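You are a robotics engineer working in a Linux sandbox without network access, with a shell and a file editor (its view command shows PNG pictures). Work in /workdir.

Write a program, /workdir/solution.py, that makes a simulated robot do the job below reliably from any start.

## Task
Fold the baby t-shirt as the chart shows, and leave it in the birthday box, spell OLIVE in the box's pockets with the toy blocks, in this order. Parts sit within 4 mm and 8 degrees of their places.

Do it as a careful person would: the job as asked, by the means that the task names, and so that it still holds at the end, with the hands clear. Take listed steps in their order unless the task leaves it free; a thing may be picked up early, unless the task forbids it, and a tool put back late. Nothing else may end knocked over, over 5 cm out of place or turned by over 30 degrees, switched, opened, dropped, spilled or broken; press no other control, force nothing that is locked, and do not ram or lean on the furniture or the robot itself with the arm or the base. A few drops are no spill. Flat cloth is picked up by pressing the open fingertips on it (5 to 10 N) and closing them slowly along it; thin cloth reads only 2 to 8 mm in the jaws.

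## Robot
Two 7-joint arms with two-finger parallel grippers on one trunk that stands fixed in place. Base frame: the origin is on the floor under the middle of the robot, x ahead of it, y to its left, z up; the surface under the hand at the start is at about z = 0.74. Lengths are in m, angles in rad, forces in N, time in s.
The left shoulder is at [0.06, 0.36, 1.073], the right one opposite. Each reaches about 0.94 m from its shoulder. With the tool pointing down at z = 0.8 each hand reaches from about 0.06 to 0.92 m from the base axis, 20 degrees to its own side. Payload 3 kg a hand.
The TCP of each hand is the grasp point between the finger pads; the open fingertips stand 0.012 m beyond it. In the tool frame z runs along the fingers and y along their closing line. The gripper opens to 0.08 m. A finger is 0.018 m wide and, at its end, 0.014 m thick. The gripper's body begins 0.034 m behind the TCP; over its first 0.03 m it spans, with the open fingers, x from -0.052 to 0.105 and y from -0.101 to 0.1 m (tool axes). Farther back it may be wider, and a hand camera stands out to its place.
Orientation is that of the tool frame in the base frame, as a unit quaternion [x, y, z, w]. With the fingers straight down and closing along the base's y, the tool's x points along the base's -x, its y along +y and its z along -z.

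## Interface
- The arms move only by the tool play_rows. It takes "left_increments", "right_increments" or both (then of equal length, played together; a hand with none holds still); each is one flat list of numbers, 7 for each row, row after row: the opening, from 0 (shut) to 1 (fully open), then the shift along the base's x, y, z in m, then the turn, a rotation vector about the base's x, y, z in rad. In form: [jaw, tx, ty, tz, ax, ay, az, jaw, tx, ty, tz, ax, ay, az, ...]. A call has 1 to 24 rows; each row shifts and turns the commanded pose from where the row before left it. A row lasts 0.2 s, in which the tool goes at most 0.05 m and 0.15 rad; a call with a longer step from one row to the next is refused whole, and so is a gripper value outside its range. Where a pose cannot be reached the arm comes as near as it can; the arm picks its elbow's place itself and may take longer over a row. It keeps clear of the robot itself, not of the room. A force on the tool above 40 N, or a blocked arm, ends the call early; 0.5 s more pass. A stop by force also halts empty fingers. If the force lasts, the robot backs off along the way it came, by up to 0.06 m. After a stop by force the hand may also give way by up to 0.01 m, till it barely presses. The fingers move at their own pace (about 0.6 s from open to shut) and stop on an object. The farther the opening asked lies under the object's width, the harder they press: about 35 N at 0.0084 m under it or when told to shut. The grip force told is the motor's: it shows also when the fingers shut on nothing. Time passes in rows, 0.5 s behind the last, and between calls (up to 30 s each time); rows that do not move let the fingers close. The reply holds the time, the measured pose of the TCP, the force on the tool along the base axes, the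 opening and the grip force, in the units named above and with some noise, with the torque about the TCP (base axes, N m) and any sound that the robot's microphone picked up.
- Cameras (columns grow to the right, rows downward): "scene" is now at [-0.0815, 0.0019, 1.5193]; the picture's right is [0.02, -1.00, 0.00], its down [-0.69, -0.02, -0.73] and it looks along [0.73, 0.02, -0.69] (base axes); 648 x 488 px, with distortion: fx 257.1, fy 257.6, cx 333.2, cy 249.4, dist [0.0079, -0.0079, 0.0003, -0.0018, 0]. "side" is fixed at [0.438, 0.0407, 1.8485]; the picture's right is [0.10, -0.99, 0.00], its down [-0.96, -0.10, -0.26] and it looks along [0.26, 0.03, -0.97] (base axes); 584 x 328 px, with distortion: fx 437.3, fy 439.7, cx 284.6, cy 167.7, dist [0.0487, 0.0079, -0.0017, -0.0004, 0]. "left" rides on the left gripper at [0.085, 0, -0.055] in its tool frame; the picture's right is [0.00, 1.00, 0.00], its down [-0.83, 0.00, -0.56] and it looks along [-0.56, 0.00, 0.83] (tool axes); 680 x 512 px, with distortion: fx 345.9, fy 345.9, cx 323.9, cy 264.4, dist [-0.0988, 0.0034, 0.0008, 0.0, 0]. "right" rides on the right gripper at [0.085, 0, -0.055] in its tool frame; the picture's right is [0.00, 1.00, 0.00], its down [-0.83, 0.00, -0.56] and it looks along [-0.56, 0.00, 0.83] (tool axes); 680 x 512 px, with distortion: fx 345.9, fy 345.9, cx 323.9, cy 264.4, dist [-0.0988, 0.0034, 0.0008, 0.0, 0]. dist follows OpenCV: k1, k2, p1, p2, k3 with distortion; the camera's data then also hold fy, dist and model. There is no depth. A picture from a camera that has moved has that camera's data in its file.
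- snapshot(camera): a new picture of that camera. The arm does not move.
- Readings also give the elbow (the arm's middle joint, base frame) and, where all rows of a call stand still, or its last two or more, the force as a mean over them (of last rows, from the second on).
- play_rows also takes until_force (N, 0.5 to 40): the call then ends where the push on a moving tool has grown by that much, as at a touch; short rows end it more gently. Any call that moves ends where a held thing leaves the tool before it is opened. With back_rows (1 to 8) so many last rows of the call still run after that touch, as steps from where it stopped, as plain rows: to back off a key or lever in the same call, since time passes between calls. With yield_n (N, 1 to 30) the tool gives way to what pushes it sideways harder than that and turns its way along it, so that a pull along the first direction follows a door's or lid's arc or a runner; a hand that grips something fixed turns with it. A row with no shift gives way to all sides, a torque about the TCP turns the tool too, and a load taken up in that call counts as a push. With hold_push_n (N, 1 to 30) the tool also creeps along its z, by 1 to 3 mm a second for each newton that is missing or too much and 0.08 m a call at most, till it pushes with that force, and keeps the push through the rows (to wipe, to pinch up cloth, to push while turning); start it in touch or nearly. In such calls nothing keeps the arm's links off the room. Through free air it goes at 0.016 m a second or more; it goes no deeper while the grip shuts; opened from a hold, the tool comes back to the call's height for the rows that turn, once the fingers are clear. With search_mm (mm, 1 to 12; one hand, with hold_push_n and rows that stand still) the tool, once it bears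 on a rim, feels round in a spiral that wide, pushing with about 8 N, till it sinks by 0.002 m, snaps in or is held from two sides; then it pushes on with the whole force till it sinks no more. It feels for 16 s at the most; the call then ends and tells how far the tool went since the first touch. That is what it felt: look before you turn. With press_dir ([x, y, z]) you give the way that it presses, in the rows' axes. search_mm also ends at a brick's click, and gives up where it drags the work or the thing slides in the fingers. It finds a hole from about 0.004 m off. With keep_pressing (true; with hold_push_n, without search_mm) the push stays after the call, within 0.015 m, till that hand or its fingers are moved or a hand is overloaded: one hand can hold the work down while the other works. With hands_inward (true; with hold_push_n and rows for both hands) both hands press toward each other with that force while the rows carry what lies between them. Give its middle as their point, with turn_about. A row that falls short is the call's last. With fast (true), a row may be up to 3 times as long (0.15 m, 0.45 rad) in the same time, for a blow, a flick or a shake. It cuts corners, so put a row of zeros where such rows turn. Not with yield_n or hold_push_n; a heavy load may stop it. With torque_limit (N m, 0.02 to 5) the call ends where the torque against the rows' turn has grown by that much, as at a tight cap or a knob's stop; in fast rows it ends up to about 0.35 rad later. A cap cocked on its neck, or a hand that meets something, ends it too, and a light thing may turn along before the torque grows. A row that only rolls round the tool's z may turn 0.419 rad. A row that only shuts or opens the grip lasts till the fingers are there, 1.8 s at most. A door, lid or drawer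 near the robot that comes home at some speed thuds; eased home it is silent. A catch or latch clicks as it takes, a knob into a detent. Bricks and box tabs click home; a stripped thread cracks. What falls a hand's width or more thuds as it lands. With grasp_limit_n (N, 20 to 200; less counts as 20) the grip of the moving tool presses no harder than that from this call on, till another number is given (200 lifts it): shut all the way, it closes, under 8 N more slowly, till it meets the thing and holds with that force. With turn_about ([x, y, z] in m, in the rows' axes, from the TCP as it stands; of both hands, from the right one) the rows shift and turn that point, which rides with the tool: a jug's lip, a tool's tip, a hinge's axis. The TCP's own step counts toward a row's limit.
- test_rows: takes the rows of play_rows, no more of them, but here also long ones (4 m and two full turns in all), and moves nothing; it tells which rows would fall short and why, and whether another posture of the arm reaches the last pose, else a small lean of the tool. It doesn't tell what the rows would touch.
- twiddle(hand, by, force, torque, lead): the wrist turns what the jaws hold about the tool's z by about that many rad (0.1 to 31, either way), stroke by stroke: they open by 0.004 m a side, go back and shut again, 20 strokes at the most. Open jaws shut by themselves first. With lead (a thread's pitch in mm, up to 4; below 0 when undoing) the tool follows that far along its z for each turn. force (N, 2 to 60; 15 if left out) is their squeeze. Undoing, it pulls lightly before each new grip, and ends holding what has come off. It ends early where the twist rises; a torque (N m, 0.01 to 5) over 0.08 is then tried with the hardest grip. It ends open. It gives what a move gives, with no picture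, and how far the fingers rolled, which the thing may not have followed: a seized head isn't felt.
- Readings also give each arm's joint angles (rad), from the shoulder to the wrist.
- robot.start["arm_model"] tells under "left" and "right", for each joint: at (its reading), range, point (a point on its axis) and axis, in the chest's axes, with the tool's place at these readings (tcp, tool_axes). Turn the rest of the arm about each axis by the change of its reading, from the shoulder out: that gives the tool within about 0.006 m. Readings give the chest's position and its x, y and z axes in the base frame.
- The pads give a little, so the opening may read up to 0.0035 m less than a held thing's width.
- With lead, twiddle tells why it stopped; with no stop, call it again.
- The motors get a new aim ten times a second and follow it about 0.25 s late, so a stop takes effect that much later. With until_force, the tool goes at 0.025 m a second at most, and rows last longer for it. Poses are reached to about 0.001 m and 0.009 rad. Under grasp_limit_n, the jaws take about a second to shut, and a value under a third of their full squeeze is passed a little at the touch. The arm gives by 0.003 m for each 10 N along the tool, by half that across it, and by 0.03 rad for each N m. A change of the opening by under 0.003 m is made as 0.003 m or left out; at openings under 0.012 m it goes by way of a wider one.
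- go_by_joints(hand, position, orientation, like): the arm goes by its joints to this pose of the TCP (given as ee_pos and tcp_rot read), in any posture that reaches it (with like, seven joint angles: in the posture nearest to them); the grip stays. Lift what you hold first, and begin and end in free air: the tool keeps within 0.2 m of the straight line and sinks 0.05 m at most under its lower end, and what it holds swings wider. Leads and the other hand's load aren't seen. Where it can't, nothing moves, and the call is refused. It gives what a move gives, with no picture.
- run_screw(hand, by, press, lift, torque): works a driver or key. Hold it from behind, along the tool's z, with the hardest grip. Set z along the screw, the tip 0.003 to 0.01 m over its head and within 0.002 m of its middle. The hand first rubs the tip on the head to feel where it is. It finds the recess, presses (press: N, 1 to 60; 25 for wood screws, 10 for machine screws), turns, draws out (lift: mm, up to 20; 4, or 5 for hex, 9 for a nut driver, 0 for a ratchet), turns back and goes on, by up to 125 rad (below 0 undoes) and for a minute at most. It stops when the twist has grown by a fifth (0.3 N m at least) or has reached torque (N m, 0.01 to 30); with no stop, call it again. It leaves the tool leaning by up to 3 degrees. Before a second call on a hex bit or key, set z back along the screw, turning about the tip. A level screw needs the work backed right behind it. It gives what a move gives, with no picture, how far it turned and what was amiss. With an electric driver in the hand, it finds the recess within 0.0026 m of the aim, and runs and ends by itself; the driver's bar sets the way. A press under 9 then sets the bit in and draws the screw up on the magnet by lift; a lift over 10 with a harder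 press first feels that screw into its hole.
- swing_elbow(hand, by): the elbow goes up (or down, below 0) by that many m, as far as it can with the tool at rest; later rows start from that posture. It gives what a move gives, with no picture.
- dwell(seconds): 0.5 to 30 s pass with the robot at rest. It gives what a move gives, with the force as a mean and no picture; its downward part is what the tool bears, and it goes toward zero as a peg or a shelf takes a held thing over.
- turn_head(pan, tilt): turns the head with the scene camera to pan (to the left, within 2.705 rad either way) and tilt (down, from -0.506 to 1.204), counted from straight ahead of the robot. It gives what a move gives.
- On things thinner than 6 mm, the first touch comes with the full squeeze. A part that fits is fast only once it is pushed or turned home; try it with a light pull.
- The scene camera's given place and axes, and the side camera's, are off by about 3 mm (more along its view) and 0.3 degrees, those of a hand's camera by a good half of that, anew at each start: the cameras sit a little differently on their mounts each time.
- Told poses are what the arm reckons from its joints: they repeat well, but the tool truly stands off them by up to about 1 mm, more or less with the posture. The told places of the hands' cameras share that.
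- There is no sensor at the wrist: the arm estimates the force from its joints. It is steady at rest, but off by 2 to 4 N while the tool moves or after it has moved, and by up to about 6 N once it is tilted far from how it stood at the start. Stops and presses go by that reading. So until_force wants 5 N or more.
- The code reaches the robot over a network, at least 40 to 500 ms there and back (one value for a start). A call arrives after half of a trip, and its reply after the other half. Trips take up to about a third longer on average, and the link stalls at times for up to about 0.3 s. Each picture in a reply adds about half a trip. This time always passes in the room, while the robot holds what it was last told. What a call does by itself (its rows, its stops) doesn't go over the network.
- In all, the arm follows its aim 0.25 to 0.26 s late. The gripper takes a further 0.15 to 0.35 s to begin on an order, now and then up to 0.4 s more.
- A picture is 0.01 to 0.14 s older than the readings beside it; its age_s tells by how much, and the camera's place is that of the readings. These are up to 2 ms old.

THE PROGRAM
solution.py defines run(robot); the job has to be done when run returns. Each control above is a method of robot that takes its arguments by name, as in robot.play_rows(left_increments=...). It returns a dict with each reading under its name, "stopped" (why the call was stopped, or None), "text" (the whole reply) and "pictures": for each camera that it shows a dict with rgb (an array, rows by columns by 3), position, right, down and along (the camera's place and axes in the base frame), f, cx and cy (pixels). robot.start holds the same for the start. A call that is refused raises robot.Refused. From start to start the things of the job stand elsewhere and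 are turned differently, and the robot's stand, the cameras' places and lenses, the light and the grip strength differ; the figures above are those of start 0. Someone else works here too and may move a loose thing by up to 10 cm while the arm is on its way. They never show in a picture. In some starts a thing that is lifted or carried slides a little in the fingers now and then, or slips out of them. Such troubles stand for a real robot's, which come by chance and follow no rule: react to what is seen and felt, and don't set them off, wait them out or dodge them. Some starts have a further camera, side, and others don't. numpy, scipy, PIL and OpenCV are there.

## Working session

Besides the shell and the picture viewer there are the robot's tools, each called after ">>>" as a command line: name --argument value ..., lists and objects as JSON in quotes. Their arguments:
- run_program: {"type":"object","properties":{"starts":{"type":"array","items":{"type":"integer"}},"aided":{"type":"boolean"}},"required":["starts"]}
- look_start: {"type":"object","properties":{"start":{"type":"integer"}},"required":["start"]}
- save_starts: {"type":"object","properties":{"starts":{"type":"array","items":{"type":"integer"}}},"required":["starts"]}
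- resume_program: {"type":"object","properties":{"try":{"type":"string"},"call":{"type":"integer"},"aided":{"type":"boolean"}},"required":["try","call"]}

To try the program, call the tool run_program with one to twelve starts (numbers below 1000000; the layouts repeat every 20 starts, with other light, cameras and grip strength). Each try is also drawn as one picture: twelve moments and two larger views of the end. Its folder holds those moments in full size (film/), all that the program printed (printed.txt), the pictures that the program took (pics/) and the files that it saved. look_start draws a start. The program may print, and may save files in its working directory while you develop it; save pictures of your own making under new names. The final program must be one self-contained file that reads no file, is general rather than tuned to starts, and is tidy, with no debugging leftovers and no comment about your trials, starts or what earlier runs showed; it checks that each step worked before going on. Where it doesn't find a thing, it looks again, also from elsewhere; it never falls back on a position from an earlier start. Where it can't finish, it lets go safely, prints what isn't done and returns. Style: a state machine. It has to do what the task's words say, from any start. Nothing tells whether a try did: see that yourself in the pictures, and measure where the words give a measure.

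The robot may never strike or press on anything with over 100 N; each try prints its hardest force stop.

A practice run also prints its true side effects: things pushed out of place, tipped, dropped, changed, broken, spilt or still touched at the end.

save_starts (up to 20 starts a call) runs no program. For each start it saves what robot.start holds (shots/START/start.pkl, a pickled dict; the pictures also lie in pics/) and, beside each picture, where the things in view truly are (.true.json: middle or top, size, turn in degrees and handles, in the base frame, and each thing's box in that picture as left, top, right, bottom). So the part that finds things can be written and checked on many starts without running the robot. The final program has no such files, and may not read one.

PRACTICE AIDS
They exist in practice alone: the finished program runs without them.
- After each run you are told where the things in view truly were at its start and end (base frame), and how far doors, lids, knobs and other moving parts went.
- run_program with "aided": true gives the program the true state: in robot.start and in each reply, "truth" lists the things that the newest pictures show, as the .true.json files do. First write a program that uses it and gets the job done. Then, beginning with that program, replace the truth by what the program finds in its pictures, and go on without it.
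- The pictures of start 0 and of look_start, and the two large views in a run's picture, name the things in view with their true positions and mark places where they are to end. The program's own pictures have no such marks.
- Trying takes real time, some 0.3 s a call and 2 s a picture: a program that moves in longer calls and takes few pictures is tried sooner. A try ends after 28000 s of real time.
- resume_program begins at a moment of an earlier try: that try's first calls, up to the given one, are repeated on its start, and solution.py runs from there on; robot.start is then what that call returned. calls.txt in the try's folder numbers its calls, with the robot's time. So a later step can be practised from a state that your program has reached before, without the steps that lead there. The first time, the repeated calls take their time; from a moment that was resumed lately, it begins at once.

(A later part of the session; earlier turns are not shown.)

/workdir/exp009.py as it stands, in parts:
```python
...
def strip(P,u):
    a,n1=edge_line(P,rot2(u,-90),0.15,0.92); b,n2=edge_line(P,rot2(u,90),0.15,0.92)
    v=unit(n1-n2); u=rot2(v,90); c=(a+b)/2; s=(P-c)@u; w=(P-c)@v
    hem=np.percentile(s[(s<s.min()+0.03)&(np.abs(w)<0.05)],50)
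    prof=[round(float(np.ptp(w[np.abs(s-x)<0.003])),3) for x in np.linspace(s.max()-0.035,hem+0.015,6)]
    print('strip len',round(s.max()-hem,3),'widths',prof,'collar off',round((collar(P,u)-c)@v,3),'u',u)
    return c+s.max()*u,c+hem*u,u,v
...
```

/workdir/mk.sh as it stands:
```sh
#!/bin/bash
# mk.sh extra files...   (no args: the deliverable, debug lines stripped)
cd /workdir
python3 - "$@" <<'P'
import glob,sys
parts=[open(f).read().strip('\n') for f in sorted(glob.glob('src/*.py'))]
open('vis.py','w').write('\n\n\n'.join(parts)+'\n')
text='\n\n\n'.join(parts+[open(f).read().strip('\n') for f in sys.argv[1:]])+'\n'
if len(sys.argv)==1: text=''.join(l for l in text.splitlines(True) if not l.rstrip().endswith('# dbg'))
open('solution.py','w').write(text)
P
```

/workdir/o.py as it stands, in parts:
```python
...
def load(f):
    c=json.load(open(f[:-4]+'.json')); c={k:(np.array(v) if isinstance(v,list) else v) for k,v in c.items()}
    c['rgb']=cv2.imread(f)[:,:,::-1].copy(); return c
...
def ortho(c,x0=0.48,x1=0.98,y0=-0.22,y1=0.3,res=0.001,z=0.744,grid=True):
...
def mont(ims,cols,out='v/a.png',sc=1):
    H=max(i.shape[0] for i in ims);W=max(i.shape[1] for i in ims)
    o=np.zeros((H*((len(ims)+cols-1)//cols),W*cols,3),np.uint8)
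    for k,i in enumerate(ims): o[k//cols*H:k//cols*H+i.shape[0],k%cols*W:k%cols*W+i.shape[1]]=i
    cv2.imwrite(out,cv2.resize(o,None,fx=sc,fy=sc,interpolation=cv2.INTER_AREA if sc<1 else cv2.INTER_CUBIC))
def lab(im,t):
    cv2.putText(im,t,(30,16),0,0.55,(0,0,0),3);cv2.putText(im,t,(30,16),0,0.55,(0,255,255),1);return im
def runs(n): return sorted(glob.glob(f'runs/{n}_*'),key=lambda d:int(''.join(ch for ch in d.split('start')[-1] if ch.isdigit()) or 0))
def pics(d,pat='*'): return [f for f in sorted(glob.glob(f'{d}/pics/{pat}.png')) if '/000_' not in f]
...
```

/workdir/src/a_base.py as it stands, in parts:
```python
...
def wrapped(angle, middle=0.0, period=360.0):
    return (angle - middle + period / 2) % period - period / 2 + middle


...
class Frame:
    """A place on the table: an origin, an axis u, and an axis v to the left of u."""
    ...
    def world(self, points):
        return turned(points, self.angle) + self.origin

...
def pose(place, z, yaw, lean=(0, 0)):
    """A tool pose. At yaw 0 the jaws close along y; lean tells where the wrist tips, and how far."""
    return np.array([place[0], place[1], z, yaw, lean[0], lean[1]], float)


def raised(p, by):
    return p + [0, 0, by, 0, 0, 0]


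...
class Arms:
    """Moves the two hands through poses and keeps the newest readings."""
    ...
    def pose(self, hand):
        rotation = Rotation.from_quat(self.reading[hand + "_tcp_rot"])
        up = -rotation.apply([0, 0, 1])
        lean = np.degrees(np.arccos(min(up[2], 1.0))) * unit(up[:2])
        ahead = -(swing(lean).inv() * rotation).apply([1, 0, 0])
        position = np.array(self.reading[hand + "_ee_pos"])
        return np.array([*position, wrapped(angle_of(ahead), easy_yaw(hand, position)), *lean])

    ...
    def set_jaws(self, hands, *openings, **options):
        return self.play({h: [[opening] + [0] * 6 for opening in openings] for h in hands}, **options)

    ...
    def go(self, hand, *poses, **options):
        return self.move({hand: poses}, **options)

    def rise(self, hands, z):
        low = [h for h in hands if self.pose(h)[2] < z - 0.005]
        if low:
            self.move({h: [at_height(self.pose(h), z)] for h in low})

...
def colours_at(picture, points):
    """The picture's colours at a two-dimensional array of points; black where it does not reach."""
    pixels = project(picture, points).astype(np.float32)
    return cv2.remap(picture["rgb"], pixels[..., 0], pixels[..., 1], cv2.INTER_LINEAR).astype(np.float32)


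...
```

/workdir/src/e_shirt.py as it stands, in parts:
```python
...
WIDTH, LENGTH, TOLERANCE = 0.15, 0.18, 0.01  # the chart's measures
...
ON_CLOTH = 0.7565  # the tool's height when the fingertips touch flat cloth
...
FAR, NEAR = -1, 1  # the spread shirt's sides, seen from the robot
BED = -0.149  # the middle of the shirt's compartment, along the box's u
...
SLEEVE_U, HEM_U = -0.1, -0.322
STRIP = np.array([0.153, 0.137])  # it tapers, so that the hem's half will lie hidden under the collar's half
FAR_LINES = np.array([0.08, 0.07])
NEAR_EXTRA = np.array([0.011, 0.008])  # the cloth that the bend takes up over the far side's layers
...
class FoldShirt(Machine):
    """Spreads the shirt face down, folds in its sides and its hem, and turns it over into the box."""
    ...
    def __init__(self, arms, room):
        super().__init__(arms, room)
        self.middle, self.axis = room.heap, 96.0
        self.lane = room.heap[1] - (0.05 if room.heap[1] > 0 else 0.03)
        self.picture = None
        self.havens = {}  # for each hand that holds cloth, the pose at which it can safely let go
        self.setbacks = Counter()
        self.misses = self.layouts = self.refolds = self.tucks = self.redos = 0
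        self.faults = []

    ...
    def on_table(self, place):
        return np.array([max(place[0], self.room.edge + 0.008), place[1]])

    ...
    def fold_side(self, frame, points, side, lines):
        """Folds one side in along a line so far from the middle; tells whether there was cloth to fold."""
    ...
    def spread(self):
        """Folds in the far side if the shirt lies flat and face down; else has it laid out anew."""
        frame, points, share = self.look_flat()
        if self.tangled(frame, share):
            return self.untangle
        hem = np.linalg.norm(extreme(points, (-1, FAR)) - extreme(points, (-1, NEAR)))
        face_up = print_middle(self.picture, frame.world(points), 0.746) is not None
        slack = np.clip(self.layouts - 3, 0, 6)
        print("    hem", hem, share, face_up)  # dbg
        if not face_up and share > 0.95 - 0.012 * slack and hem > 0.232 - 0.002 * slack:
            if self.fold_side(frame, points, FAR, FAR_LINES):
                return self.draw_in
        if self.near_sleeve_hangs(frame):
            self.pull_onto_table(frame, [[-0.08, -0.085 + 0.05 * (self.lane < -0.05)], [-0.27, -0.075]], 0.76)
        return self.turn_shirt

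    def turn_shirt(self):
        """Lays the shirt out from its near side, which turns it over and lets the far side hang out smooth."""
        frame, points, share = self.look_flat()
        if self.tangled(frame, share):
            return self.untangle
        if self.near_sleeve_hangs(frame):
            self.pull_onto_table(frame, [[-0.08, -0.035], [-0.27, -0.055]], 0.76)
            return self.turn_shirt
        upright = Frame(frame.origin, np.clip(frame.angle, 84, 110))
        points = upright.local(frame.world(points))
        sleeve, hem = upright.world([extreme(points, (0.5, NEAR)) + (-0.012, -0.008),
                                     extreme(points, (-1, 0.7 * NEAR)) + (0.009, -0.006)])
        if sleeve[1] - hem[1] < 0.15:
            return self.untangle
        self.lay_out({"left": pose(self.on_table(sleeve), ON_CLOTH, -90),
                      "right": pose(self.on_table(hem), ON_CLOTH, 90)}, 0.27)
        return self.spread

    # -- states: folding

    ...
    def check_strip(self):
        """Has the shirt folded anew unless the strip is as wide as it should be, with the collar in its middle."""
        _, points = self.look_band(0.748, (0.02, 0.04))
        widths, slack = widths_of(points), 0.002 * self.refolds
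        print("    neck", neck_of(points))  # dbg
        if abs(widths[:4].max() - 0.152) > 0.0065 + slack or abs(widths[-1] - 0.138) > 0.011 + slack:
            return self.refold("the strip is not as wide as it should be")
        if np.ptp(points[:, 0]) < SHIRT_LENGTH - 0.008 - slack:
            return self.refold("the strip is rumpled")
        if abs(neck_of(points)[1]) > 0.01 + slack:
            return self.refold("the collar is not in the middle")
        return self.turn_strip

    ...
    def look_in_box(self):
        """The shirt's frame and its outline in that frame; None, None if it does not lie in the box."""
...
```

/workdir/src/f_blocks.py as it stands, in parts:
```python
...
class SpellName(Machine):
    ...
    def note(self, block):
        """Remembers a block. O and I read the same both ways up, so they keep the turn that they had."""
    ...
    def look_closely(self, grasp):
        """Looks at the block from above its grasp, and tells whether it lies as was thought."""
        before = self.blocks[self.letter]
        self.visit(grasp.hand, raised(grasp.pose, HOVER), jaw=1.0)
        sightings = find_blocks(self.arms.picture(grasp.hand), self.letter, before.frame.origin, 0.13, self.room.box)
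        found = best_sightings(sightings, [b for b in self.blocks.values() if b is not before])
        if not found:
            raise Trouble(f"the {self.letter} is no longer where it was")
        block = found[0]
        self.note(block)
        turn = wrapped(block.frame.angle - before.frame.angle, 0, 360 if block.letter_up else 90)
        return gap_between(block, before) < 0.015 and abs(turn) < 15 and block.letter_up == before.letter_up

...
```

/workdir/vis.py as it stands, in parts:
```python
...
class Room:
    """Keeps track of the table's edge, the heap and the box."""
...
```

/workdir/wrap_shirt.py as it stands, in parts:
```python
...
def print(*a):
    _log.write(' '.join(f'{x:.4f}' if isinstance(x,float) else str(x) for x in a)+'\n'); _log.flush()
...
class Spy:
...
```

```bash
cd /workdir && grep -E "tuck|final|neck|side |flat" runs/036_start30/log.txt | cut -c1-170 | sed -n '5,24p'; for s in 20 21 23 25 26; do echo == $s; grep -E "tuck|final" runs/036_start$s/log.txt | cut -c1-170 | tail -5; done; cat tv.py; sed -n 1,60p o.py
```

```text
    flat [0.6374 0.2448] 97.1996 1.0000 far [0.1521 0.1961 0.1332 0.1299 0.1265 0.125 ]
    side [0.1881 0.1167] [0.08 0.07]
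    flat [0.6396 0.2422] 98.7392 1.0000 far [0.0735 0.0715 0.0694 0.0684 0.0631 0.061 ]
    flat [0.7347 0.2421] 93.5514 0.9691 far [0.0784 0.0754 0.0723 0.0692 0.0645 0.0638]
    side [0.1971 0.1179] [0.0886 0.0813]
    neck [ 0.1714 -0.0029]
    final [ 0.6912 -0.3022] 91.4663 length 0.1765 widths [0.1572 0.1611 0.1641 0.1622 0.1581 0.1512 0.1451] 0.1641
    final [ 0.691  -0.3039] 90.3868 length 0.1788 widths [0.157  0.162  0.164  0.1611 0.159  0.1521 0.148 ] 0.1650
    neck [0.0912 0.0041]
    tuck -1 0.0857 0.0694 0.6000
    final [ 0.6898 -0.3038] 90.6604 length 0.1786 widths [0.1561 0.161  0.1611 0.1581 0.156  0.152  0.1471] 0.1631
    neck [0.091  0.0024]
    tuck -1 0.0839 0.0786 0.6000
    final [ 0.6894 -0.3039] 90.5857 length 0.1778 widths [0.156  0.161  0.161  0.1581 0.155  0.1521 0.148 ] 0.1621
    neck [0.0906 0.0037]
    flat [0.6518 0.237 ] 97.2918 0.6043 far [0.1477 0.1922 0.1347 0.1243 0.1157 0.0999]
    flat [0.7306 0.2373] 93.3730 0.7044 far [0.1465 0.1936 0.1349 0.127  0.1214 0.1089]
    flat [0.6442 0.2386] 99.7897 0.7009 far [0.1327 0.1911 0.1348 0.1292 0.1233 0.1156]
    flat [0.7354 0.2362] 92.9621 0.7482 far [0.142  0.1948 0.1342 0.1296 0.1225 0.1174]
    flat [0.6533 0.2531] 93.8166 0.8927 far [0.1505 0.1867 0.1362 0.1319 0.1269 0.1239]
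== 20
    final [ 0.692  -0.3116] 88.2377 length 0.1841 widths [0.1533 0.1493 0.1461 0.1451 0.1453 0.1459 0.1432] 0.1538
    tuck 1 0.0881 0.1086 0.1000
    final [ 0.6919 -0.3118] 88.4586 length 0.1846 widths [0.1522 0.1512 0.1462 0.1452 0.1452 0.1459 0.1441] 0.1528
    tuck 1 0.0874 0.1039 0.1000
    final [ 0.6923 -0.3119] 88.2955 length 0.1844 widths [0.1522 0.1503 0.1471 0.1443 0.1453 0.1459 0.1432] 0.1523
== 21
    final [ 0.6935 -0.2986] 93.8063 length 0.1827 widths [0.1558 0.1515 0.1473 0.1465 0.1457 0.1468 0.1453] 0.1563
    final [ 0.6927 -0.3001] 92.8802 length 0.1849 widths [0.1564 0.1523 0.1466 0.1474 0.1466 0.1496 0.1463] 0.1566
    tuck 1 0.0877 0.1068 0.1000
    final [ 0.6945 -0.3013] 90.8178 length 0.1826 widths [0.1481 0.1451 0.1461 0.148  0.1471 0.1481 0.1461] 0.1504
== 23
    final [ 0.696 -0.309] 86.3468 length 0.1859 widths [0.1514 0.1535 0.1546 0.1573 0.1553 0.1503 0.1511] 0.1574
    tuck -1 0.0804 0.0699 0.6000
    final [ 0.6954 -0.3094] 86.9773 length 0.1860 widths [0.1493 0.1514 0.1552 0.1573 0.1546 0.1504 0.1511] 0.1573
    tuck -1 0.0803 0.0693 0.6000
    final [ 0.6954 -0.3093] 87.2065 length 0.1851 widths [0.1502 0.1506 0.1544 0.1572 0.1545 0.1512 0.1512] 0.1573
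== 25
    final [ 0.6921 -0.3028] 90.7879 length 0.1815 widths [0.1631 0.161  0.156  0.156  0.1551 0.1541 0.152 ] 0.1644
    tuck 1 0.0850 0.1043 0.1000
    final [ 0.693  -0.3032] 89.2197 length 0.1820 widths [0.1561 0.157  0.1551 0.1561 0.1551 0.1539 0.152 ] 0.1590
    tuck -1 0.0813 0.0599 0.6000
    final [ 0.6923 -0.3032] 89.6226 length 0.1825 widths [0.156 0.156 0.155 0.154 0.153 0.153 0.153] 0.1575
== 26
    final [ 0.6867 -0.3071] 92.9095 length 0.1787 widths [0.1553 0.1524 0.1503 0.1475 0.1454 0.1445 0.1472] 0.1574
    tuck 1 0.0916 0.1066 0.1000
    final [ 0.6887 -0.3079] 90.5325 length 0.1776 widths [0.1451 0.1451 0.1471 0.147  0.1451 0.1421 0.1471] 0.1487
    tuck 1 0.0806 0.0899 0.6000
    final [ 0.6884 -0.3078] 90.6288 length 0.1775 widths [0.146  0.148  0.1471 0.1461 0.1451 0.1431 0.1471] 0.1482
"""top views of every look in a run's tries: tv.py RUN starts [first] [count]"""
import o,re,sys,numpy as np,cv2,vis as S
def states(d):
    out=[]
    for l in open(d+'/log.txt'):
        m=re.match(r'\d+ s: (\w+)',l)
        if m and m[1] not in('smooth','check'): out.append(m[1])
        if l.startswith('    box'): out.append('box')
    return out
ims=[]; first=int(sys.argv[3]) if len(sys.argv)>3 else 0; cnt=int(sys.argv[4]) if len(sys.argv)>4 else 6
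for k in sys.argv[2].split(','):
    d=f'runs/{sys.argv[1]}_start{k}'; fs=[f for f in o.pics(d) if 'scene' not in f]
    sts=[m[1] for l in open(d+'/log.txt') if (m:=re.match(r'\d+ s: (\w+)',l))]
    sts=states(d)
    i0=next((i for i,s in enumerate(sts) if s in('open_wide','gather')),0)+first
    lane=-0.15 if int(k)%20==9 else 0.05
    for i in range(i0,i0+cnt):
        if i>=min(len(fs),len(sts)): ims.append(np.zeros_like(ims[0])); continue
        X,Y=np.meshgrid(np.arange(0.95,0.47,-0.0021),np.arange(lane+0.26,lane-0.26,-0.0021),indexing='ij')
        im=S.colours_at(o.load(fs[i]),np.dstack([X,Y,0*X+0.746]))[:,:,::-1]; im=cv2.convertScaleAbs(im,alpha=1.6,beta=-40).copy()
        ims.append(o.lab(im,k+' '+sts[i]))
o.mont(ims,cnt)
import cv2,numpy as np,sys,glob,os,json
def load(f):
    c=json.load(open(f[:-4]+'.json')); c={k:(np.array(v) if isinstance(v,list) else v) for k,v in c.items()}
    c['rgb']=cv2.imread(f)[:,:,::-1].copy(); return c
def project(c,P):
    d=P-c['position']; z=d@c['along']; z=np.maximum(z,1e-3); x=d@c['right']/z; y=d@c['down']/z
    k1,k2,p1,p2,k3=c['dist']; r2=np.minimum(x*x+y*y,2.5); g=1+k1*r2+k2*r2*r2
    return np.stack([c['cx']+c['f']*(x*g+2*p1*x*y+p2*(r2+2*x*x)),c['cy']+c['fy']*(y*g+p1*(r2+2*y*y)+2*p2*x*y)],-1)
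def ortho(c,x0=0.48,x1=0.98,y0=-0.22,y1=0.3,res=0.001,z=0.744,grid=True):
    X,Y=np.meshgrid(np.arange(x1,x0,-res),np.arange(y1,y0,-res),indexing='ij')
    uv=project(c,np.stack([X,Y,np.full_like(X,z)],-1)).astype(np.float32)
    im=cv2.remap(c['rgb'][:,:,::-1],uv[...,0],uv[...,1],cv2.INTER_CUBIC)
    if grid:
        for x in np.arange(np.ceil(x0*20)/20,x1,0.05):
            for y in np.arange(np.ceil(y0*20)/20,y1,0.05):
                cv2.circle(im,(int(round((y1-y)/res)),int(round((x1-x)/res))),1,(0,0,255),-1)
        for x in np.arange(np.ceil(x0*10)/10,x1,0.1): cv2.putText(im,f'{x:.1f}',(0,int((x1-x)/res)+4),0,0.4,(0,0,255),1)
        for y in np.arange(np.ceil(y0*10)/10,y1,0.1): cv2.putText(im,f'{y:.1f}',(int((y1-y)/res)-10,im.shape[0]-4),0,0.4,(0,0,255),1)
    return im
def mont(ims,cols,out='v/a.png',sc=1):
    H=max(i.shape[0] for i in ims);W=max(i.shape[1] for i in ims)
    o=np.zeros((H*((len(ims)+cols-1)//cols),W*cols,3),np.uint8)
    for k,i in enumerate(ims): o[k//cols*H:k//cols*H+i.shape[0],k%cols*W:k%cols*W+i.shape[1]]=i
    cv2.imwrite(out,cv2.resize(o,None,fx=sc,fy=sc,interpolation=cv2.INTER_AREA if sc<1 else cv2.INTER_CUBIC))
def lab(im,t):
    cv2.putText(im,t,(30,16),0,0.55,(0,0,0),3);cv2.putText(im,t,(30,16),0,0.55,(0,255,255),1);return im
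def runs(n): return sorted(glob.glob(f'runs/{n}_*'),key=lambda d:int(''.join(ch for ch in d.split('start')[-1] if ch.isdigit()) or 0))
def pics(d,pat='*'): return [f for f in sorted(glob.glob(f'{d}/pics/{pat}.png')) if '/000_' not in f]
def view(f,mode):
    c=load(f)
    if mode=='o': im=ortho(c,**({'y0':-0.42,'y1':0.1} if f.split('/')[1].endswith('start9') else {}))
    else:
        im=c['rgb'][:,:,::-1].copy()
        if 'left' in f or 'right' in f: im=cv2.resize(cv2.rotate(im,cv2.ROTATE_180),(520,392),interpolation=cv2.INTER_AREA)
        elif 'scene' in f:
            u,v=project(c,np.array([0.68,0.04,0.92])).astype(int); w=int(c['f']*0.4)
            im=cv2.resize(im[max(v-w,0):v+w,max(u-w,0):u+w],(500,500),interpolation=cv2.INTER_CUBIC)
    return lab(im,f.split('/')[1].split('_')[-1]+' '+os.path.basename(f)[:-4])
if __name__=='__main__':
    # o.py run cols scale spec...   spec = pattern:index:mode
    ims=[]
    for d in runs(sys.argv[1]) if not os.path.isdir(sys.argv[1]) else [sys.argv[1]]:
        for sp in sys.argv[4:]:
            pat,idx,mode=sp.split(':'); fs=pics(d,'*'+pat)
            if idx!='a':
                try: fs=[fs[int(idx)]]
                except IndexError: ims.append(np.zeros((10,10,3),np.uint8)); continue
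            ims+=[view(f,mode) for f in fs]
    mont(ims,int(sys.argv[2]),sc=float(sys.argv[3]))
```

```bash
cd /workdir && cat > tv2.py <<'E'
"""top views of chosen pictures: tv2.py dir first count cols"""
import o,re,sys,numpy as np,cv2,vis as S
d=sys.argv[1]; fs=[f for f in o.pics(d) if 'scene' not in f]; ims=[]; lane=-0.15 if int(re.findall(r'\d+',d)[1])%20==9 else 0.05
for i in eval(sys.argv[2]):
    X,Y=np.meshgrid(np.arange(0.93,0.47,-0.0024),np.arange(lane+0.26,lane-0.26,-0.0024),indexing='ij')
    im=S.colours_at(o.load(fs[i]),np.dstack([X,Y,0*X+0.746]))[:,:,::-1]; im=cv2.convertScaleAbs(im,alpha=1.5,beta=-40).copy()
    ims.append(o.lab(im,str(i)))
o.mont(ims,int(sys.argv[3]))
E
python3 tv2.py runs/036_start30 "list(range(19,33))+list(range(52,80))" 7
```

```text
(no output)
```

View /workdir/v/a.png

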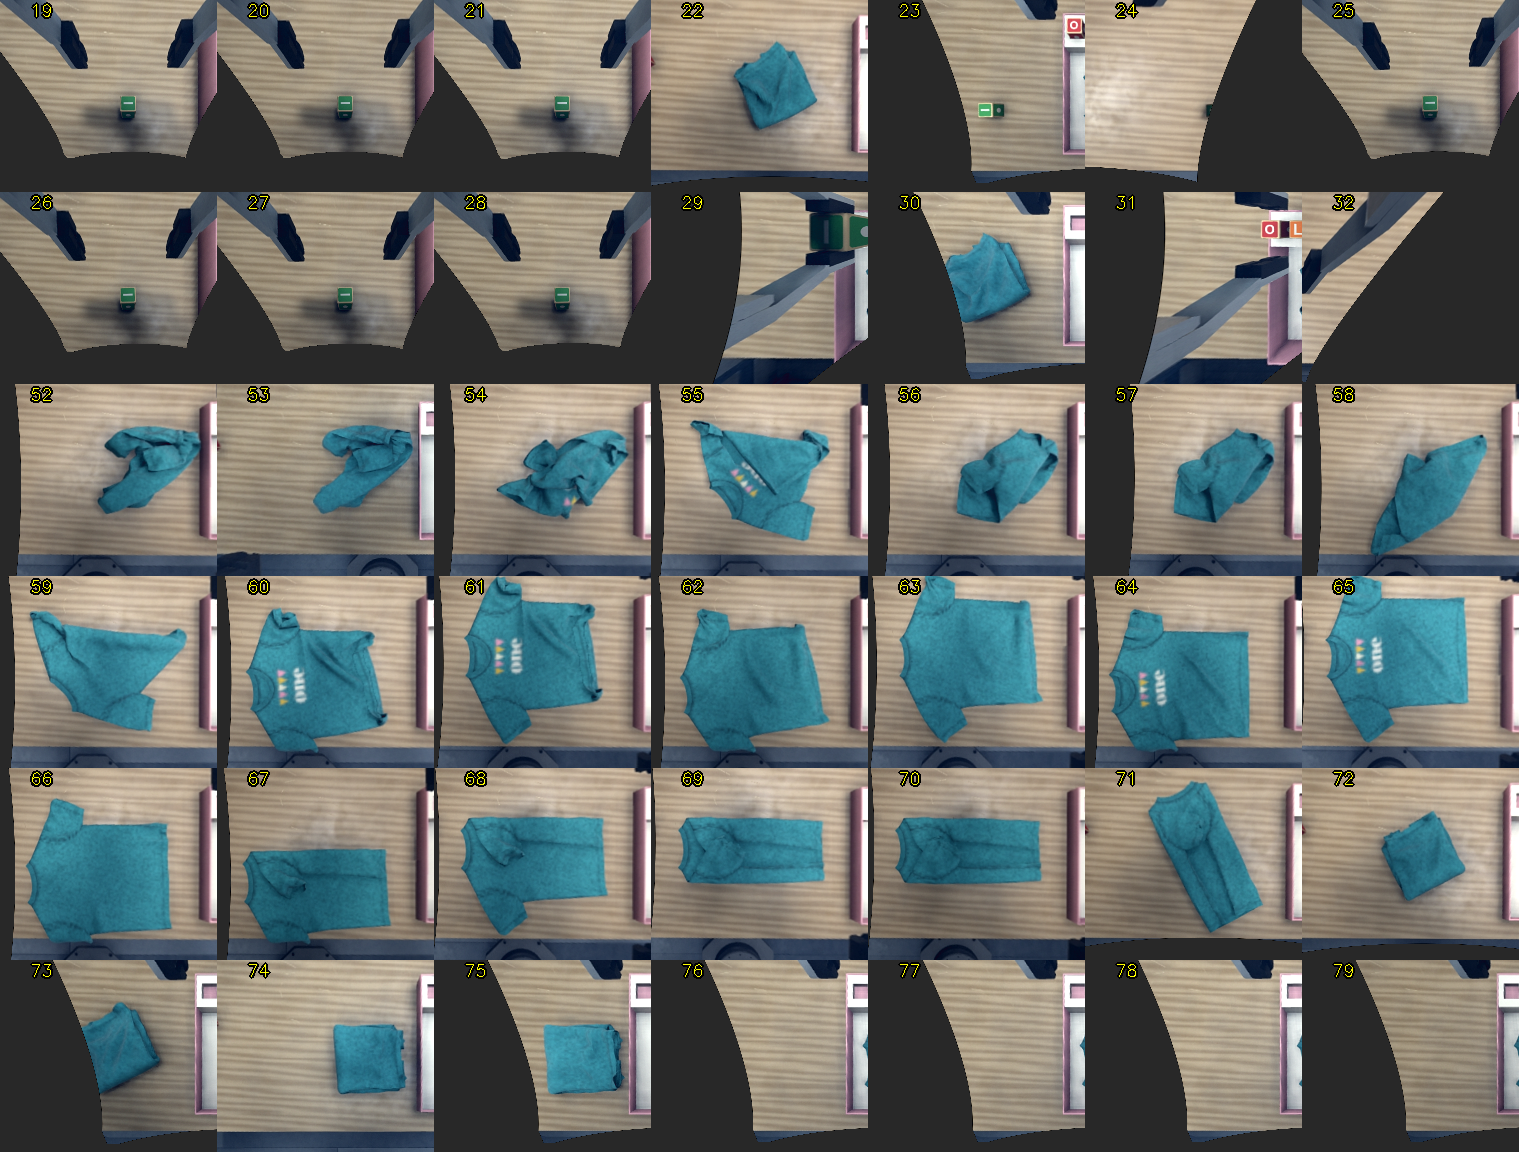

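```bash
cd /workdir && sed -i "s|return \[f for f in sorted(glob.glob(f'{d}/pics/{pat}.png')) if|return [f for f in sorted(glob.glob(f'{d}/pics/{pat}.png'),key=lambda f:int(os.path.basename(f).split('_')[0])) if|" o.py && python3 tv2.py runs/036_start30 "list(range(19,33))+list(range(53,88))" 7
```

```text
(no output)
```

View /workdir/v/a.png

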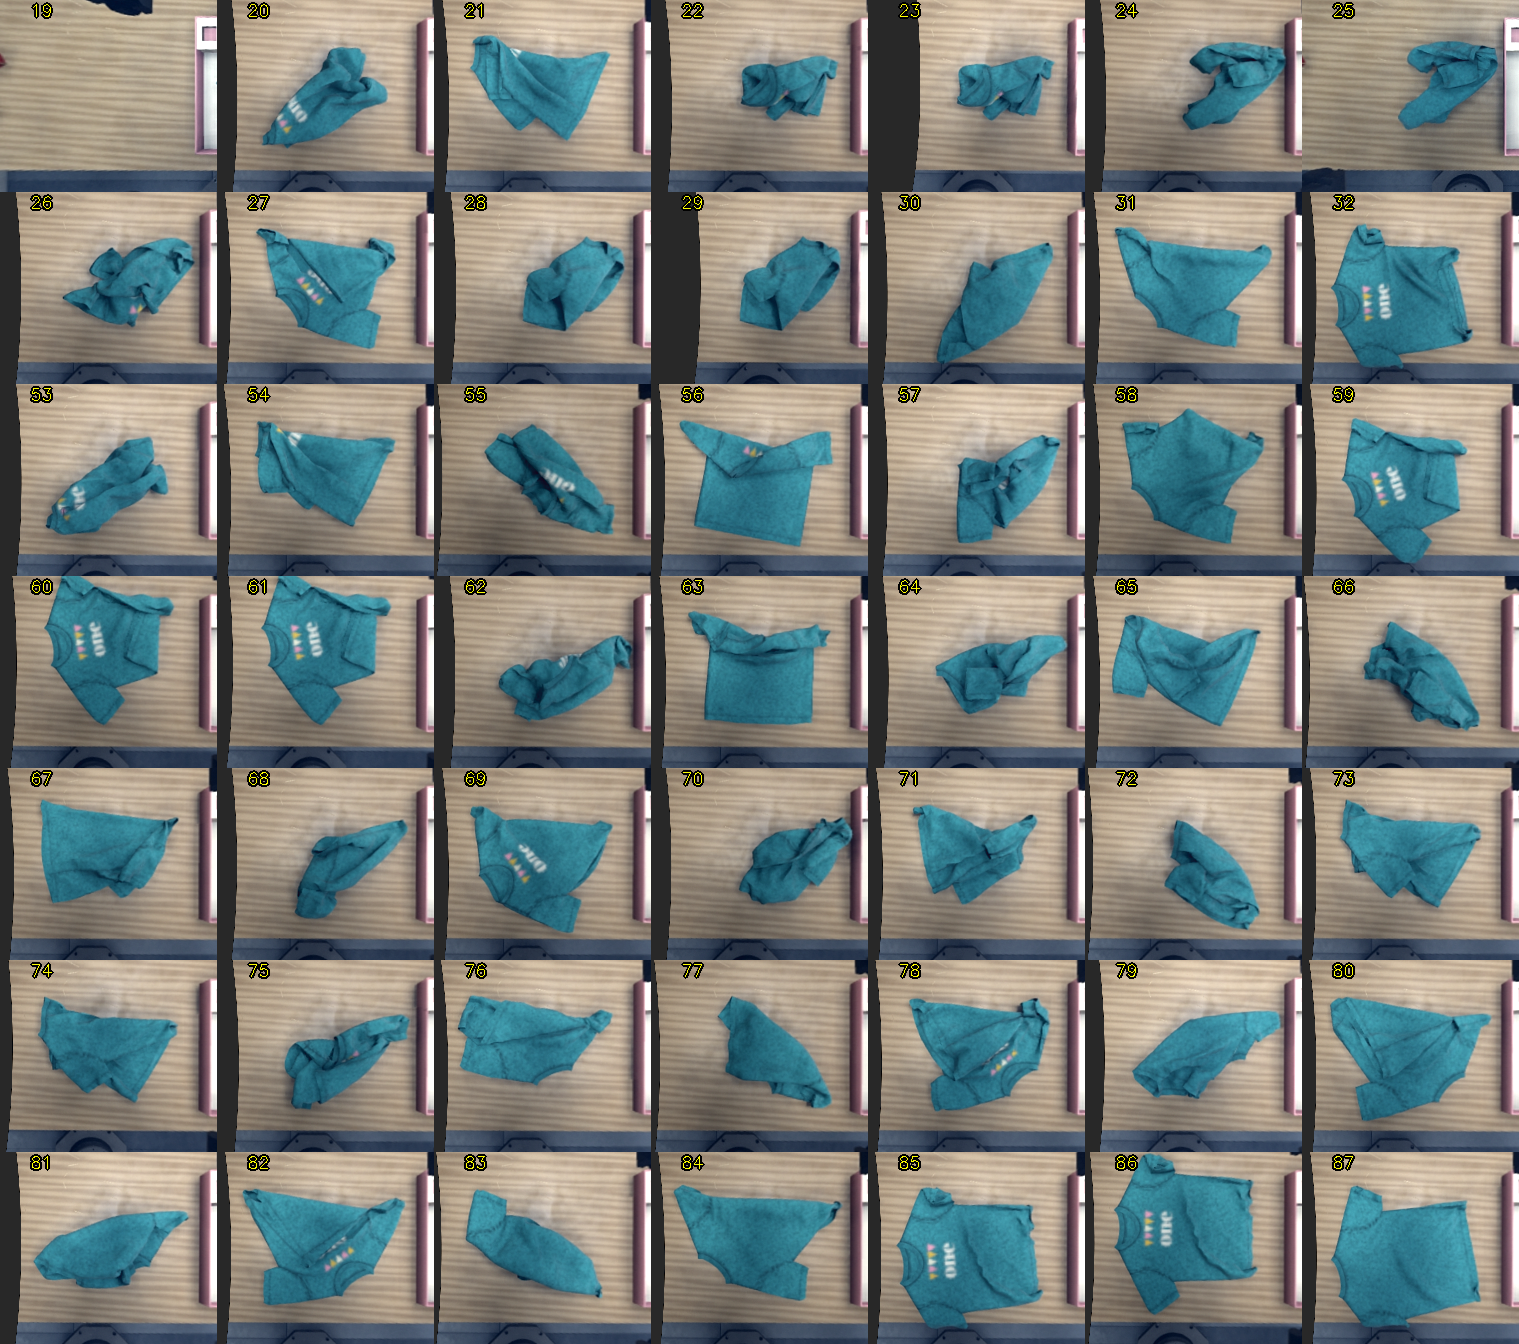

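```bash
cd /workdir && for f in e_shirt_024.py e_shirt_026.py e_shirt_032.py; do echo "== $f"; grep -n -A22 "def smooth" $f | cut -c1-170 | head -30; done; cat expres.py exp026.py | cut -c1-200 | head -50
```

```text
== e_shirt_024.py
== e_shirt_026.py
== e_shirt_032.py
340:    def smooth(self):
341-        """Pats the packet's fold flat."""
342-        frame, points = self.look_in_box()
343-        for u, opening in ((0.018, 1.0), (0.018, 0.3)):
344-            spot = pose(frame.world([points[:, 0].min() + u, 0]), 0.772, wrapped(frame.angle, 70, 180))
345-            self.arms.go("right", raised(spot, 0.04), spot, jaw=opening)
346-            self.arms.set_jaws(["right"], opening, opening, opening, hold_push_n=8)
347-            print("    pat", self.arms.pose("right")[2])
348-            self.arms.rise(["right"], 0.81)
349-        return self.check
350-
351-    def check(self):
352-        """Measures the shirt in the box."""
353-        frame, points = self.look_in_box()
354-        return None
BOX0=((0.8375,-0.3006),0.0)
P=dict(inner=0.02,opening=0.43,force=8,still=1.0,steps=6,lam=0,both=True,half=HALF_GRIP,end_lean=15,splay=10,aside=0.0,sc=1.0)
P.update(PARAMS)
def metrics(t,frame,points):
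    c=frame.local(np.array(t['own_corners'])[:,:2]); n=frame.local(t['neck'][:2]); W=widths_of(points)
    return np.array([n[1]-c[:2,1].mean(),n[0]-c[:2,0].mean(),np.ptp(points[:,0]),t['top_z']-0.74,np.ptp(points[:,1]),W[-1],n[1]-(points[:,1].max()+points[:,1].min())/2])*1e3
def shirt_truth(self): return [t for t in self.arms.robot.truth if 'shirt' in t['name']][0]
def lay(self,frame,points):
    self.before=metrics(shirt_truth(self),frame,points)
    self.room.box=box=Frame(*BOX0); both=P['both']; lam=P['lam']
    across=P['half']*np.array([-1,1])*both+P['aside']
    gap=P['opening']*FULL_OPENING
    folds=np.array([end_at(points,v,-1) for v in across])+P['inner']-gap/2-0.012*np.sin(np.radians(lam)); fold=folds.mean()
    def at(place,u,z,lean=0.0):
        if not both: return {"right": pose(place.world([u,P['aside']]),z,wrapped(place.angle-90)+P.get('yaw',0),lean*place.u)}
        poses=side_by_side(place,np.stack([u+folds-folds.mean(),across],-1),z,P['splay'])
        return {h:p+[0,0,0,0,*(lean*place.u)] for h,p in poses.items()}
    G=at(frame,fold,0.766,-lam); self.come_down(G,P['opening'])
    n=P['steps']; d=frame.u*gap/2*P['still']/n
    self.arms.play({h:[[P['opening']]+[0]*6]+[[P['opening']*(1-k/n),*d,0,0,0,0] for k in range(1,n+1)]+[[0]*7] for h in G},hold_push_n=P['force']) if P['still'] else self.close_on_cloth(G,P['opening']
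    self.bite=[(round(self.arms.width(h)*1e4),round(self.arms.pose(h)[2]*1e3-740),round(self.arms.grip(h))) for h in G]
    fold+=gap/2*P['still']; hang=points[:,0].max()-fold
    lift=[at(frame,fold+hang*0.8*(1-np.cos(t)),0.76+0.85*hang*np.sin(t),-lam*(1-t/1.2)) for t in (0.4,0.8,1.2)]
    over=Frame(frame.world([fold+hang*0.7,0]),frame.angle)
    self.arms.move(path_through(lift+[at(over,0,0.975)]),step=0.035*P['sc'])
    bed=Frame(box.world([BOX_FRONT+0.188,BOX_SIDE-0.095] if both else [BOX_FRONT+0.195,0]),box.angle+180)
    carry=[at(over.toward(bed,part),0,0.975,25*part) for part in (0.25,0.5,0.75)]
    down=[at(bed,u,z,25+(P['end_lean']-25)*u/0.15) for u,z in P.get('way',((0,0.925),(0.02,0.89),(0.06,0.845),(0.105,0.8),(0.14,0.775),(0.15,0.768)))]
    self.havens,self.middle=down[-1],bed.world([0.07,0])
    self.arms.move(path_through(carry+[at(bed,0,0.96,25)]),step=0.03*P['sc'])
    self.arms.move(path_through(down),step=0.025*P['sc'],exact=False)
    self.release(down[0],opening=0.28)
def check(self):
    self.arms.rise(HANDS,0.84); self.arms.go("left",self.rest("left"))
    picture=self.room.look_at_box(); outline=shirt_outline(picture,self.middle,0.756)
    frame=fit_band(outline,self.room.box.angle,(0.02,0.04)); points=frame.local(outline)
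    print("    final",frame.origin,frame.angle)
    p,n=self.before,metrics(shirt_truth(self),frame,points)
    builtins.print('RES',PARAMS,self.bite,'skew %+d (%+d->%+d) transfer %+d L %d->%d top %d->%d W %d->%d foldW %d->%d neck %+d->%+d'%(n[0]+p[0],p[0],n[0],n[1]-p[1],p[2],n[2],p[3],n[3],p[4],n[4],p[5],n
FoldShirt.lay_in_box=lay; FoldShirt.check=check
def run(robot):
    t0=time.time()
    try:
        arms=Arms(Spy(robot)); room=Room(arms); job=FoldShirt(arms,room)
        job.lane=0.0; job.middle,job.axis=np.array([0.64,0.0]),180.0
        job.MOST_STEPS=3; job.MOST_TROUBLES=0
        job.run(job.turn_packet)
    except Exception: builtins.print(traceback.format_exc()[-400:])
    builtins.print('real',time.time()-t0)
VAR={'A':(0,0.010,0.43,4),'B':(0,0.007,0.43,10),'C':(10,0.007,0.43,4),'D':(14,0.007,0.43,8),'E':(14,0.011,0.55,6),'F':(10,0.003,0.5,8)}
```

```bash
cd /workdir && cat > wd.py <<'E'
import o,re,sys,numpy as np
def arr(s): return np.array(s.split(),float)
for r in sys.argv[1:]:
  for d in o.runs(r):
    try: L=open(d+'/log.txt').read().split('\n')
    except: continue
    st='';far=line=strip=None;pk=[];fin=[];b=None
    def out():
        if strip is not None and fin: print(d[5:].replace('_start',' '),'far',far,'line',line,'strip',(strip[:5]*1e3).round().astype(int),'%d'%(strip[-1]*1e3),'pk %d'%(np.median(pk[-1])*1e3),'b',b,'fin0 %d/%d/%d'%tuple(np.array([np.median(fin[0][0]),fin[0][0].max(),fin[0][1]])*1e3),'fin %d/%d/%d'%tuple(np.array([np.median(fin[-1][0]),fin[-1][0].max(),fin[-1][1]])*1e3),'L%d'%(fin[-1][2]*1e3))
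    for l in L:
        if re.match(r'\d+ s: ',l): st=l.split(': ')[1]
        if 'Starting over' in l: out(); fin=[]
        if l.startswith('    flat') and st=='draw_in': far=(arr(l.split('far [')[1][:-1])[[0,1,2]]*1e3).round().astype(int)
        if l.startswith('    side') and st=='draw_in': line=round(arr(l.split('[')[2][:-1])[0]*1e3)
        if l.startswith('    pinch') and st=='turn_packet': b=round(float(re.search(r"\), ([0-9.]+),",l)[1])*1e4)
        m=re.match(r'\s*(band|final) \[(.*?)\] (\S+) length (\S+) widths \[(.*?)\]',l)
        if m:
            W=arr(m[5])
            if st=='check_strip': strip=W
            elif m[1]=='final': fin.append((W,float(l.split()[-1]),float(m[4])))
            elif float(m[4])<0.25: pk.append(W)
    out()
E
python3 wd.py 033 036
```

```text
033 8 far [73 72 71] line 90 strip [146 153 150 148 146] 137 pk 149 b 37 fin0 150/151/152 fin 150/151/152 L182
033 9 far [80 78 74] line 84 strip [143 146 143 143 142] 133 pk 146 b 32 fin0 148/151/151 fin 148/149/149 L180
033 10 far [77 74 69] line 88 strip [145 148 145 143 141] 132 pk 146 b 32 fin0 145/158/158 fin 145/157/157 L182
033 11 far [77 75 73] line 87 strip [143 147 145 145 144] 131 pk 153 b 35 fin0 147/154/154 fin 146/147/148 L182
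033 13 far [75 76 74] line 86 strip [141 146 144 146 142] 137 pk 146 b 31 fin0 149/151/152 fin 147/149/149 L183
033 14 far [76 75 72] line 87 strip [145 150 150 150 146] 135 pk 150 b 46 fin0 145/147/147 fin 147/149/150 L179
033 15 far [72 71 68] line 91 strip [148 152 150 146 142] 130 pk 152 b 36 fin0 153/156/156 fin 152/155/156 L179
033 16 far [75 74 71] line 88 strip [145 152 152 152 148] 134 pk 150 b 32 fin0 152/154/157 fin 152/153/157 L185
033 17 far [78 77 73] line 85 strip [155 158 154 148 146] 134 pk 155 b 39 fin0 155/158/158 fin 154/157/157 L174
033 18 far [77 76 72] line 86 strip [141 147 146 144 144] 138 pk 144 b 34 fin0 147/149/150 fin 146/148/149 L186
033 19 far [69 68 67] line 94 strip [145 150 149 143 141] 130 pk 152 b 54 fin0 144/148/148 fin 143/147/147 L181
036 20 far [77 75 71] line 89 strip [145 148 144 146 144] 134 pk 148 b 44 fin0 144/153/154 fin 145/152/152 L184
036 21 far [78 76 73] line 88 strip [145 151 149 148 146] 135 pk 148 b 32 fin0 146/155/156 fin 147/148/150 L182
036 22 far [78 80 77] line 84 strip [144 154 150 148 146] 134 pk 151 b 38 fin0 154/156/156 fin 153/156/156 L180
036 23 far [79 78 75] line 86 strip [151 155 154 154 152] 140 pk 156 b 34 fin0 153/157/158 fin 151/157/157 L185
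036 24 far [79 80 76] line 84 strip [145 154 153 150 147] 137 pk 150 b 77 fin0 148/151/152 fin 146/147/148 L181
036 25 far [76 75 74] line 89 strip [150 156 155 156 153] 143 pk 153 b 34 fin0 155/162/163 fin 154/156/157 L182
036 26 far [83 83 81] line 81 strip [146 150 148 150 149] 142 pk 148 b 36 fin0 146/155/157 fin 146/148/148 L177
036 27 far [74 74 72] line 90 strip [147 152 150 149 150] 139 pk 152 b 44 fin0 149/151/153 fin 150/151/152 L179
036 28 far [78 76 74] line 88 strip [148 150 149 149 146] 139 pk 150 b 35 fin0 146/149/149 fin 147/149/149 L184
036 30 far [78 75 72] line 89 strip [150 156 151 150 148] 136 pk 158 b 36 fin0 158/164/164 fin 156/161/162 L177
036 30 far [78 76 73] line 88 strip [155 156 155 156 153] 142 pk 158 b 34 fin0 159/163/165 fin 157/161/165 L186
036 30 far [76 75 74] line 89 strip [146 151 152 152 150] 138 pk 154 b 35 fin0 152/163/163 fin 151/153/155 L182
036 31 far [85 87 82] line 80 strip [151 158 153 153 150] 137 pk 154 b 34 fin0 151/155/155 fin 150/154/154 L184
036 69 far [78 77 73] line 87 strip [144 151 147 148 146] 137 pk 151 b 40 fin0 147/149/149 fin 146/148/148 L179
```

```bash
cd /workdir && grep -n -E "s: (turn_packet|smooth|check|survey)" runs/036_start24/log.txt | head; awk '{print}' runs/036_start24/calls.txt | cut -c1-130 | sed -n '80,112p'
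```

```text
27:161 s: check_strip
35:196 s: turn_packet
38:217 s: turn_packet
42:251 s: smooth
45:264 s: check
50:270 s: survey
183:526 s: survey
80 222.9 s play_rows
81 223.3 s snapshot
82 226.8 s play_rows
83 232.9 s play_rows
84 244.0 s play_rows
85 248.6 s play_rows
86 251.0 s play_rows
87 252.0 s play_rows
88 253.7 s play_rows
89 254.0 s snapshot
90 257.6 s play_rows
91 259.1 s play_rows
92 260.1 s play_rows
93 261.9 s play_rows
94 263.3 s play_rows
95 264.4 s play_rows
96 265.4 s play_rows
97 266.4 s play_rows
98 269.6 s play_rows
99 269.9 s snapshot
100 273.3 s play_rows
101 274.3 s play_rows
102 274.7 s snapshot
103 280.1 s play_rows
104 280.4 s snapshot
105 284.7 s play_rows
106 285.1 s snapshot
107 287.0 s play_rows
108 288.7 s play_rows
109 290.1 s play_rows
110 291.5 s play_rows
111 294.3 s play_rows
112 296.1 s play_rows
```

```bash
cd /workdir && python3 - <<'P'
def sub(f,pairs):
    s=open('src/'+f).read()
    for a,b in pairs:
        assert s.count(a)==1,(f,a,s.count(a))
        s=s.replace(a,b)
    open('src/'+f,'w').write(s)
sub('f_blocks.py',[('''        block = found[0]
        self.note(block)
''','''        self.note(found[0])
        block = self.blocks[self.letter]
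''')])
sub('e_shirt.py',[
('STRIP = np.array([0.153, 0.137])','STRIP = np.array([0.1515, 0.136])'),
('FAR_LINES = np.array([0.08, 0.07])','FAR_LINES = np.array([0.079, 0.07])'),
('abs(widths[:4].max() - 0.152) > 0.0065 + slack or abs(widths[-1] - 0.138) > 0.011 + slack','abs(widths[:4].max() - WIDTH) > 0.006 + slack or abs(widths[-1] - STRIP[1]) > 0.011 + slack'),
('''        self.picture = None
''','''        self.picture = None
        self.share_before = 0.0  # how well the shirt lay before it was last laid out
'''),
('''        if not face_up and share > 0.95 - 0.012 * slack and hem > 0.232 - 0.002 * slack:
            if self.fold_side(frame, points, FAR, FAR_LINES):
                return self.draw_in
''','''        flat = min(share, self.share_before + 0.1) > 0.95 - 0.012 * slack and hem > 0.232 - 0.002 * slack
        self.share_before = 0.0
        if flat and not face_up and self.fold_side(frame, points, FAR, FAR_LINES):
            return self.draw_in
'''),
('''                      "right": pose(self.on_table(hem), ON_CLOTH, 90)}, 0.27)
        return self.spread
''','''                      "right": pose(self.on_table(hem), ON_CLOTH, 90)}, 0.27)
        self.share_before = share
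        return self.spread
'''),
])
P
cat > exp037.py <<'E'
def ease(self,u,a,b,force,n=5):
    frame,points=self.look_in_box()
    spot=pose(frame.world([points[:,0].min()+u,0]),0.772,wrapped(frame.angle,70,180))
    self.arms.go("right",raised(spot,0.04),spot,jaw=a)
    self.arms.set_jaws(["right"],a,a,*np.linspace(a,b,n),b,hold_push_n=force)
    print('z',self.arms.pose('right')[2])
    self.arms.rise(["right"],0.81)
def run(robot):
    t0=time.time()
    try:
        arms=Arms(Spy(robot)); room=Room.__new__(Room); room.arms=arms; room.heap=np.array([0.77,0.1]); room.edge=0.52; room.box=Frame((0.841,-0.3),0)
        job=FoldShirt(arms,room); job.middle=room.box.world([BED,0]); job.axis=90
        exec(open_plan)
        job.look_in_box()
    except Exception: print(traceback.format_exc()[-400:])
    print('real',time.time()-t0)
E
echo 'open_plan="ease(job,0.02,0.25,0.7,5); ease(job,0.045,0.25,0.7,5); ease(job,0.02,0.25,0.7,5); job.smooth()"' > plan.py
cat > fv.py <<'E'
import o,sys,cv2,re
ims=[]
for r in sys.argv[1:]:
  for d in o.runs(r):
    for l in open(d+'/log.txt'):
        if not l.startswith(('    box','      ')): print(l.rstrip()[:150])
    for f in o.pics(d,'*right'):
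        im=o.ortho(o.load(f),x0=0.59,x1=0.8,y0=-0.42,y1=-0.19,res=0.0007,z=0.757,grid=False)
        ims.append(o.lab(cv2.convertScaleAbs(cv2.rotate(im,cv2.ROTATE_90_CLOCKWISE),alpha=1.6,beta=-50),r+' '+f.split('/')[-1][:3]))
o.mont(ims[-10:],5)
E
./mk.sh wrap_shirt.py plan.py exp037.py && python3 -c "import solution"
```

```text
(no output)
```

>>> resume_program --try "036_start24" --call 86 --aided true

```text
start 24: the program ran to its end; ended at 313 s after 34 calls; force stops 0; side effects: none; picture: runs/037_start24/film.png
truly, at the start (base frame, m): birthday box top [0.69, -0.3, 0.744], turned -90.0 degrees; baby t-shirt middle [0.769, 0.097, 0.761], its own corners (two of the hem, then the upper outer ends) [[0.739, 0.002, 0.742], [0.781, 0.033, 0.762], [0.884, 0.055, 0.743], [0.702, 0.171, 0.741]], the middle of its top edge [0.86, 0.099, 0.748], 27% lying open; red toy block middle [0.719, 0.331, 0.756], turned -79.0 degrees; orange toy block middle [0.581, 0.294, 0.756], turned -93.0 degrees; green toy block middle [0.908, 0.329, 0.756], turned -85.0 degrees; blue toy block middle [0.604, 0.453, 0.756], turned -32.0 degrees; purple toy block middle [0.747, 0.459, 0.756], turned -68.0 degrees
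truly, at the end (base frame, m): birthday box top [0.69, -0.3, 0.744], turned -90.0 degrees; baby t-shirt middle [0.693, -0.317, 0.756], its own corners (two of the hem, then the upper outer ends) [[0.671, -0.234, 0.756], [0.718, -0.237, 0.755], [0.652, -0.323, 0.753], [0.716, -0.305, 0.757]], the middle of its top edge [0.7, -0.223, 0.751], 28% lying open; red toy block middle [0.719, 0.331, 0.756], turned -79.0 degrees; orange toy block middle [0.581, 0.294, 0.756], turned -93.0 degrees; green toy block middle [0.908, 0.329, 0.756], turned -85.0 degrees; blue toy block middle [0.604, 0.453, 0.756], turned -32.0 degrees; purple toy block middle [0.747, 0.459, 0.756], turned -68.0 degrees; birthday box middle [0.725, -0.3, 0.757], turned -90.0 degrees
```

```bash
cd /workdir && python3 fv.py 037; grep -o "'top_z': [0-9.]*" runs/037_start24/log.txt | tr '\n' ' '
```

```text
    final [ 0.6876 -0.307 ] 90.0620 length 0.1791 widths [0.145 0.146 0.149 0.149 0.151 0.149 0.147] 0.1520
z 0.7664
    final [ 0.6917 -0.3084] 91.7494 length 0.1813 widths [0.1463 0.1473 0.1503 0.1503 0.154  0.1533 0.1523] 0.1563
z 0.7684
    final [ 0.6917 -0.3087] 91.3860 length 0.1822 widths [0.1471 0.1482 0.1502 0.1512 0.1541 0.1532 0.1512] 0.1570
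z 0.7660
    final [ 0.6921 -0.3087] 91.9747 length 0.1828 widths [0.1463 0.1473 0.1503 0.1503 0.1541 0.1543 0.1524] 0.1575
    final [ 0.6914 -0.3102] 91.4071 length 0.1844 widths [0.1471 0.1462 0.1502 0.1521 0.153  0.1522 0.1492] 0.1551
real 200.7592
'top_z': 0.786 'top_z': 0.782 'top_z': 0.78 'top_z': 0.78 'top_z': 0.776 
```

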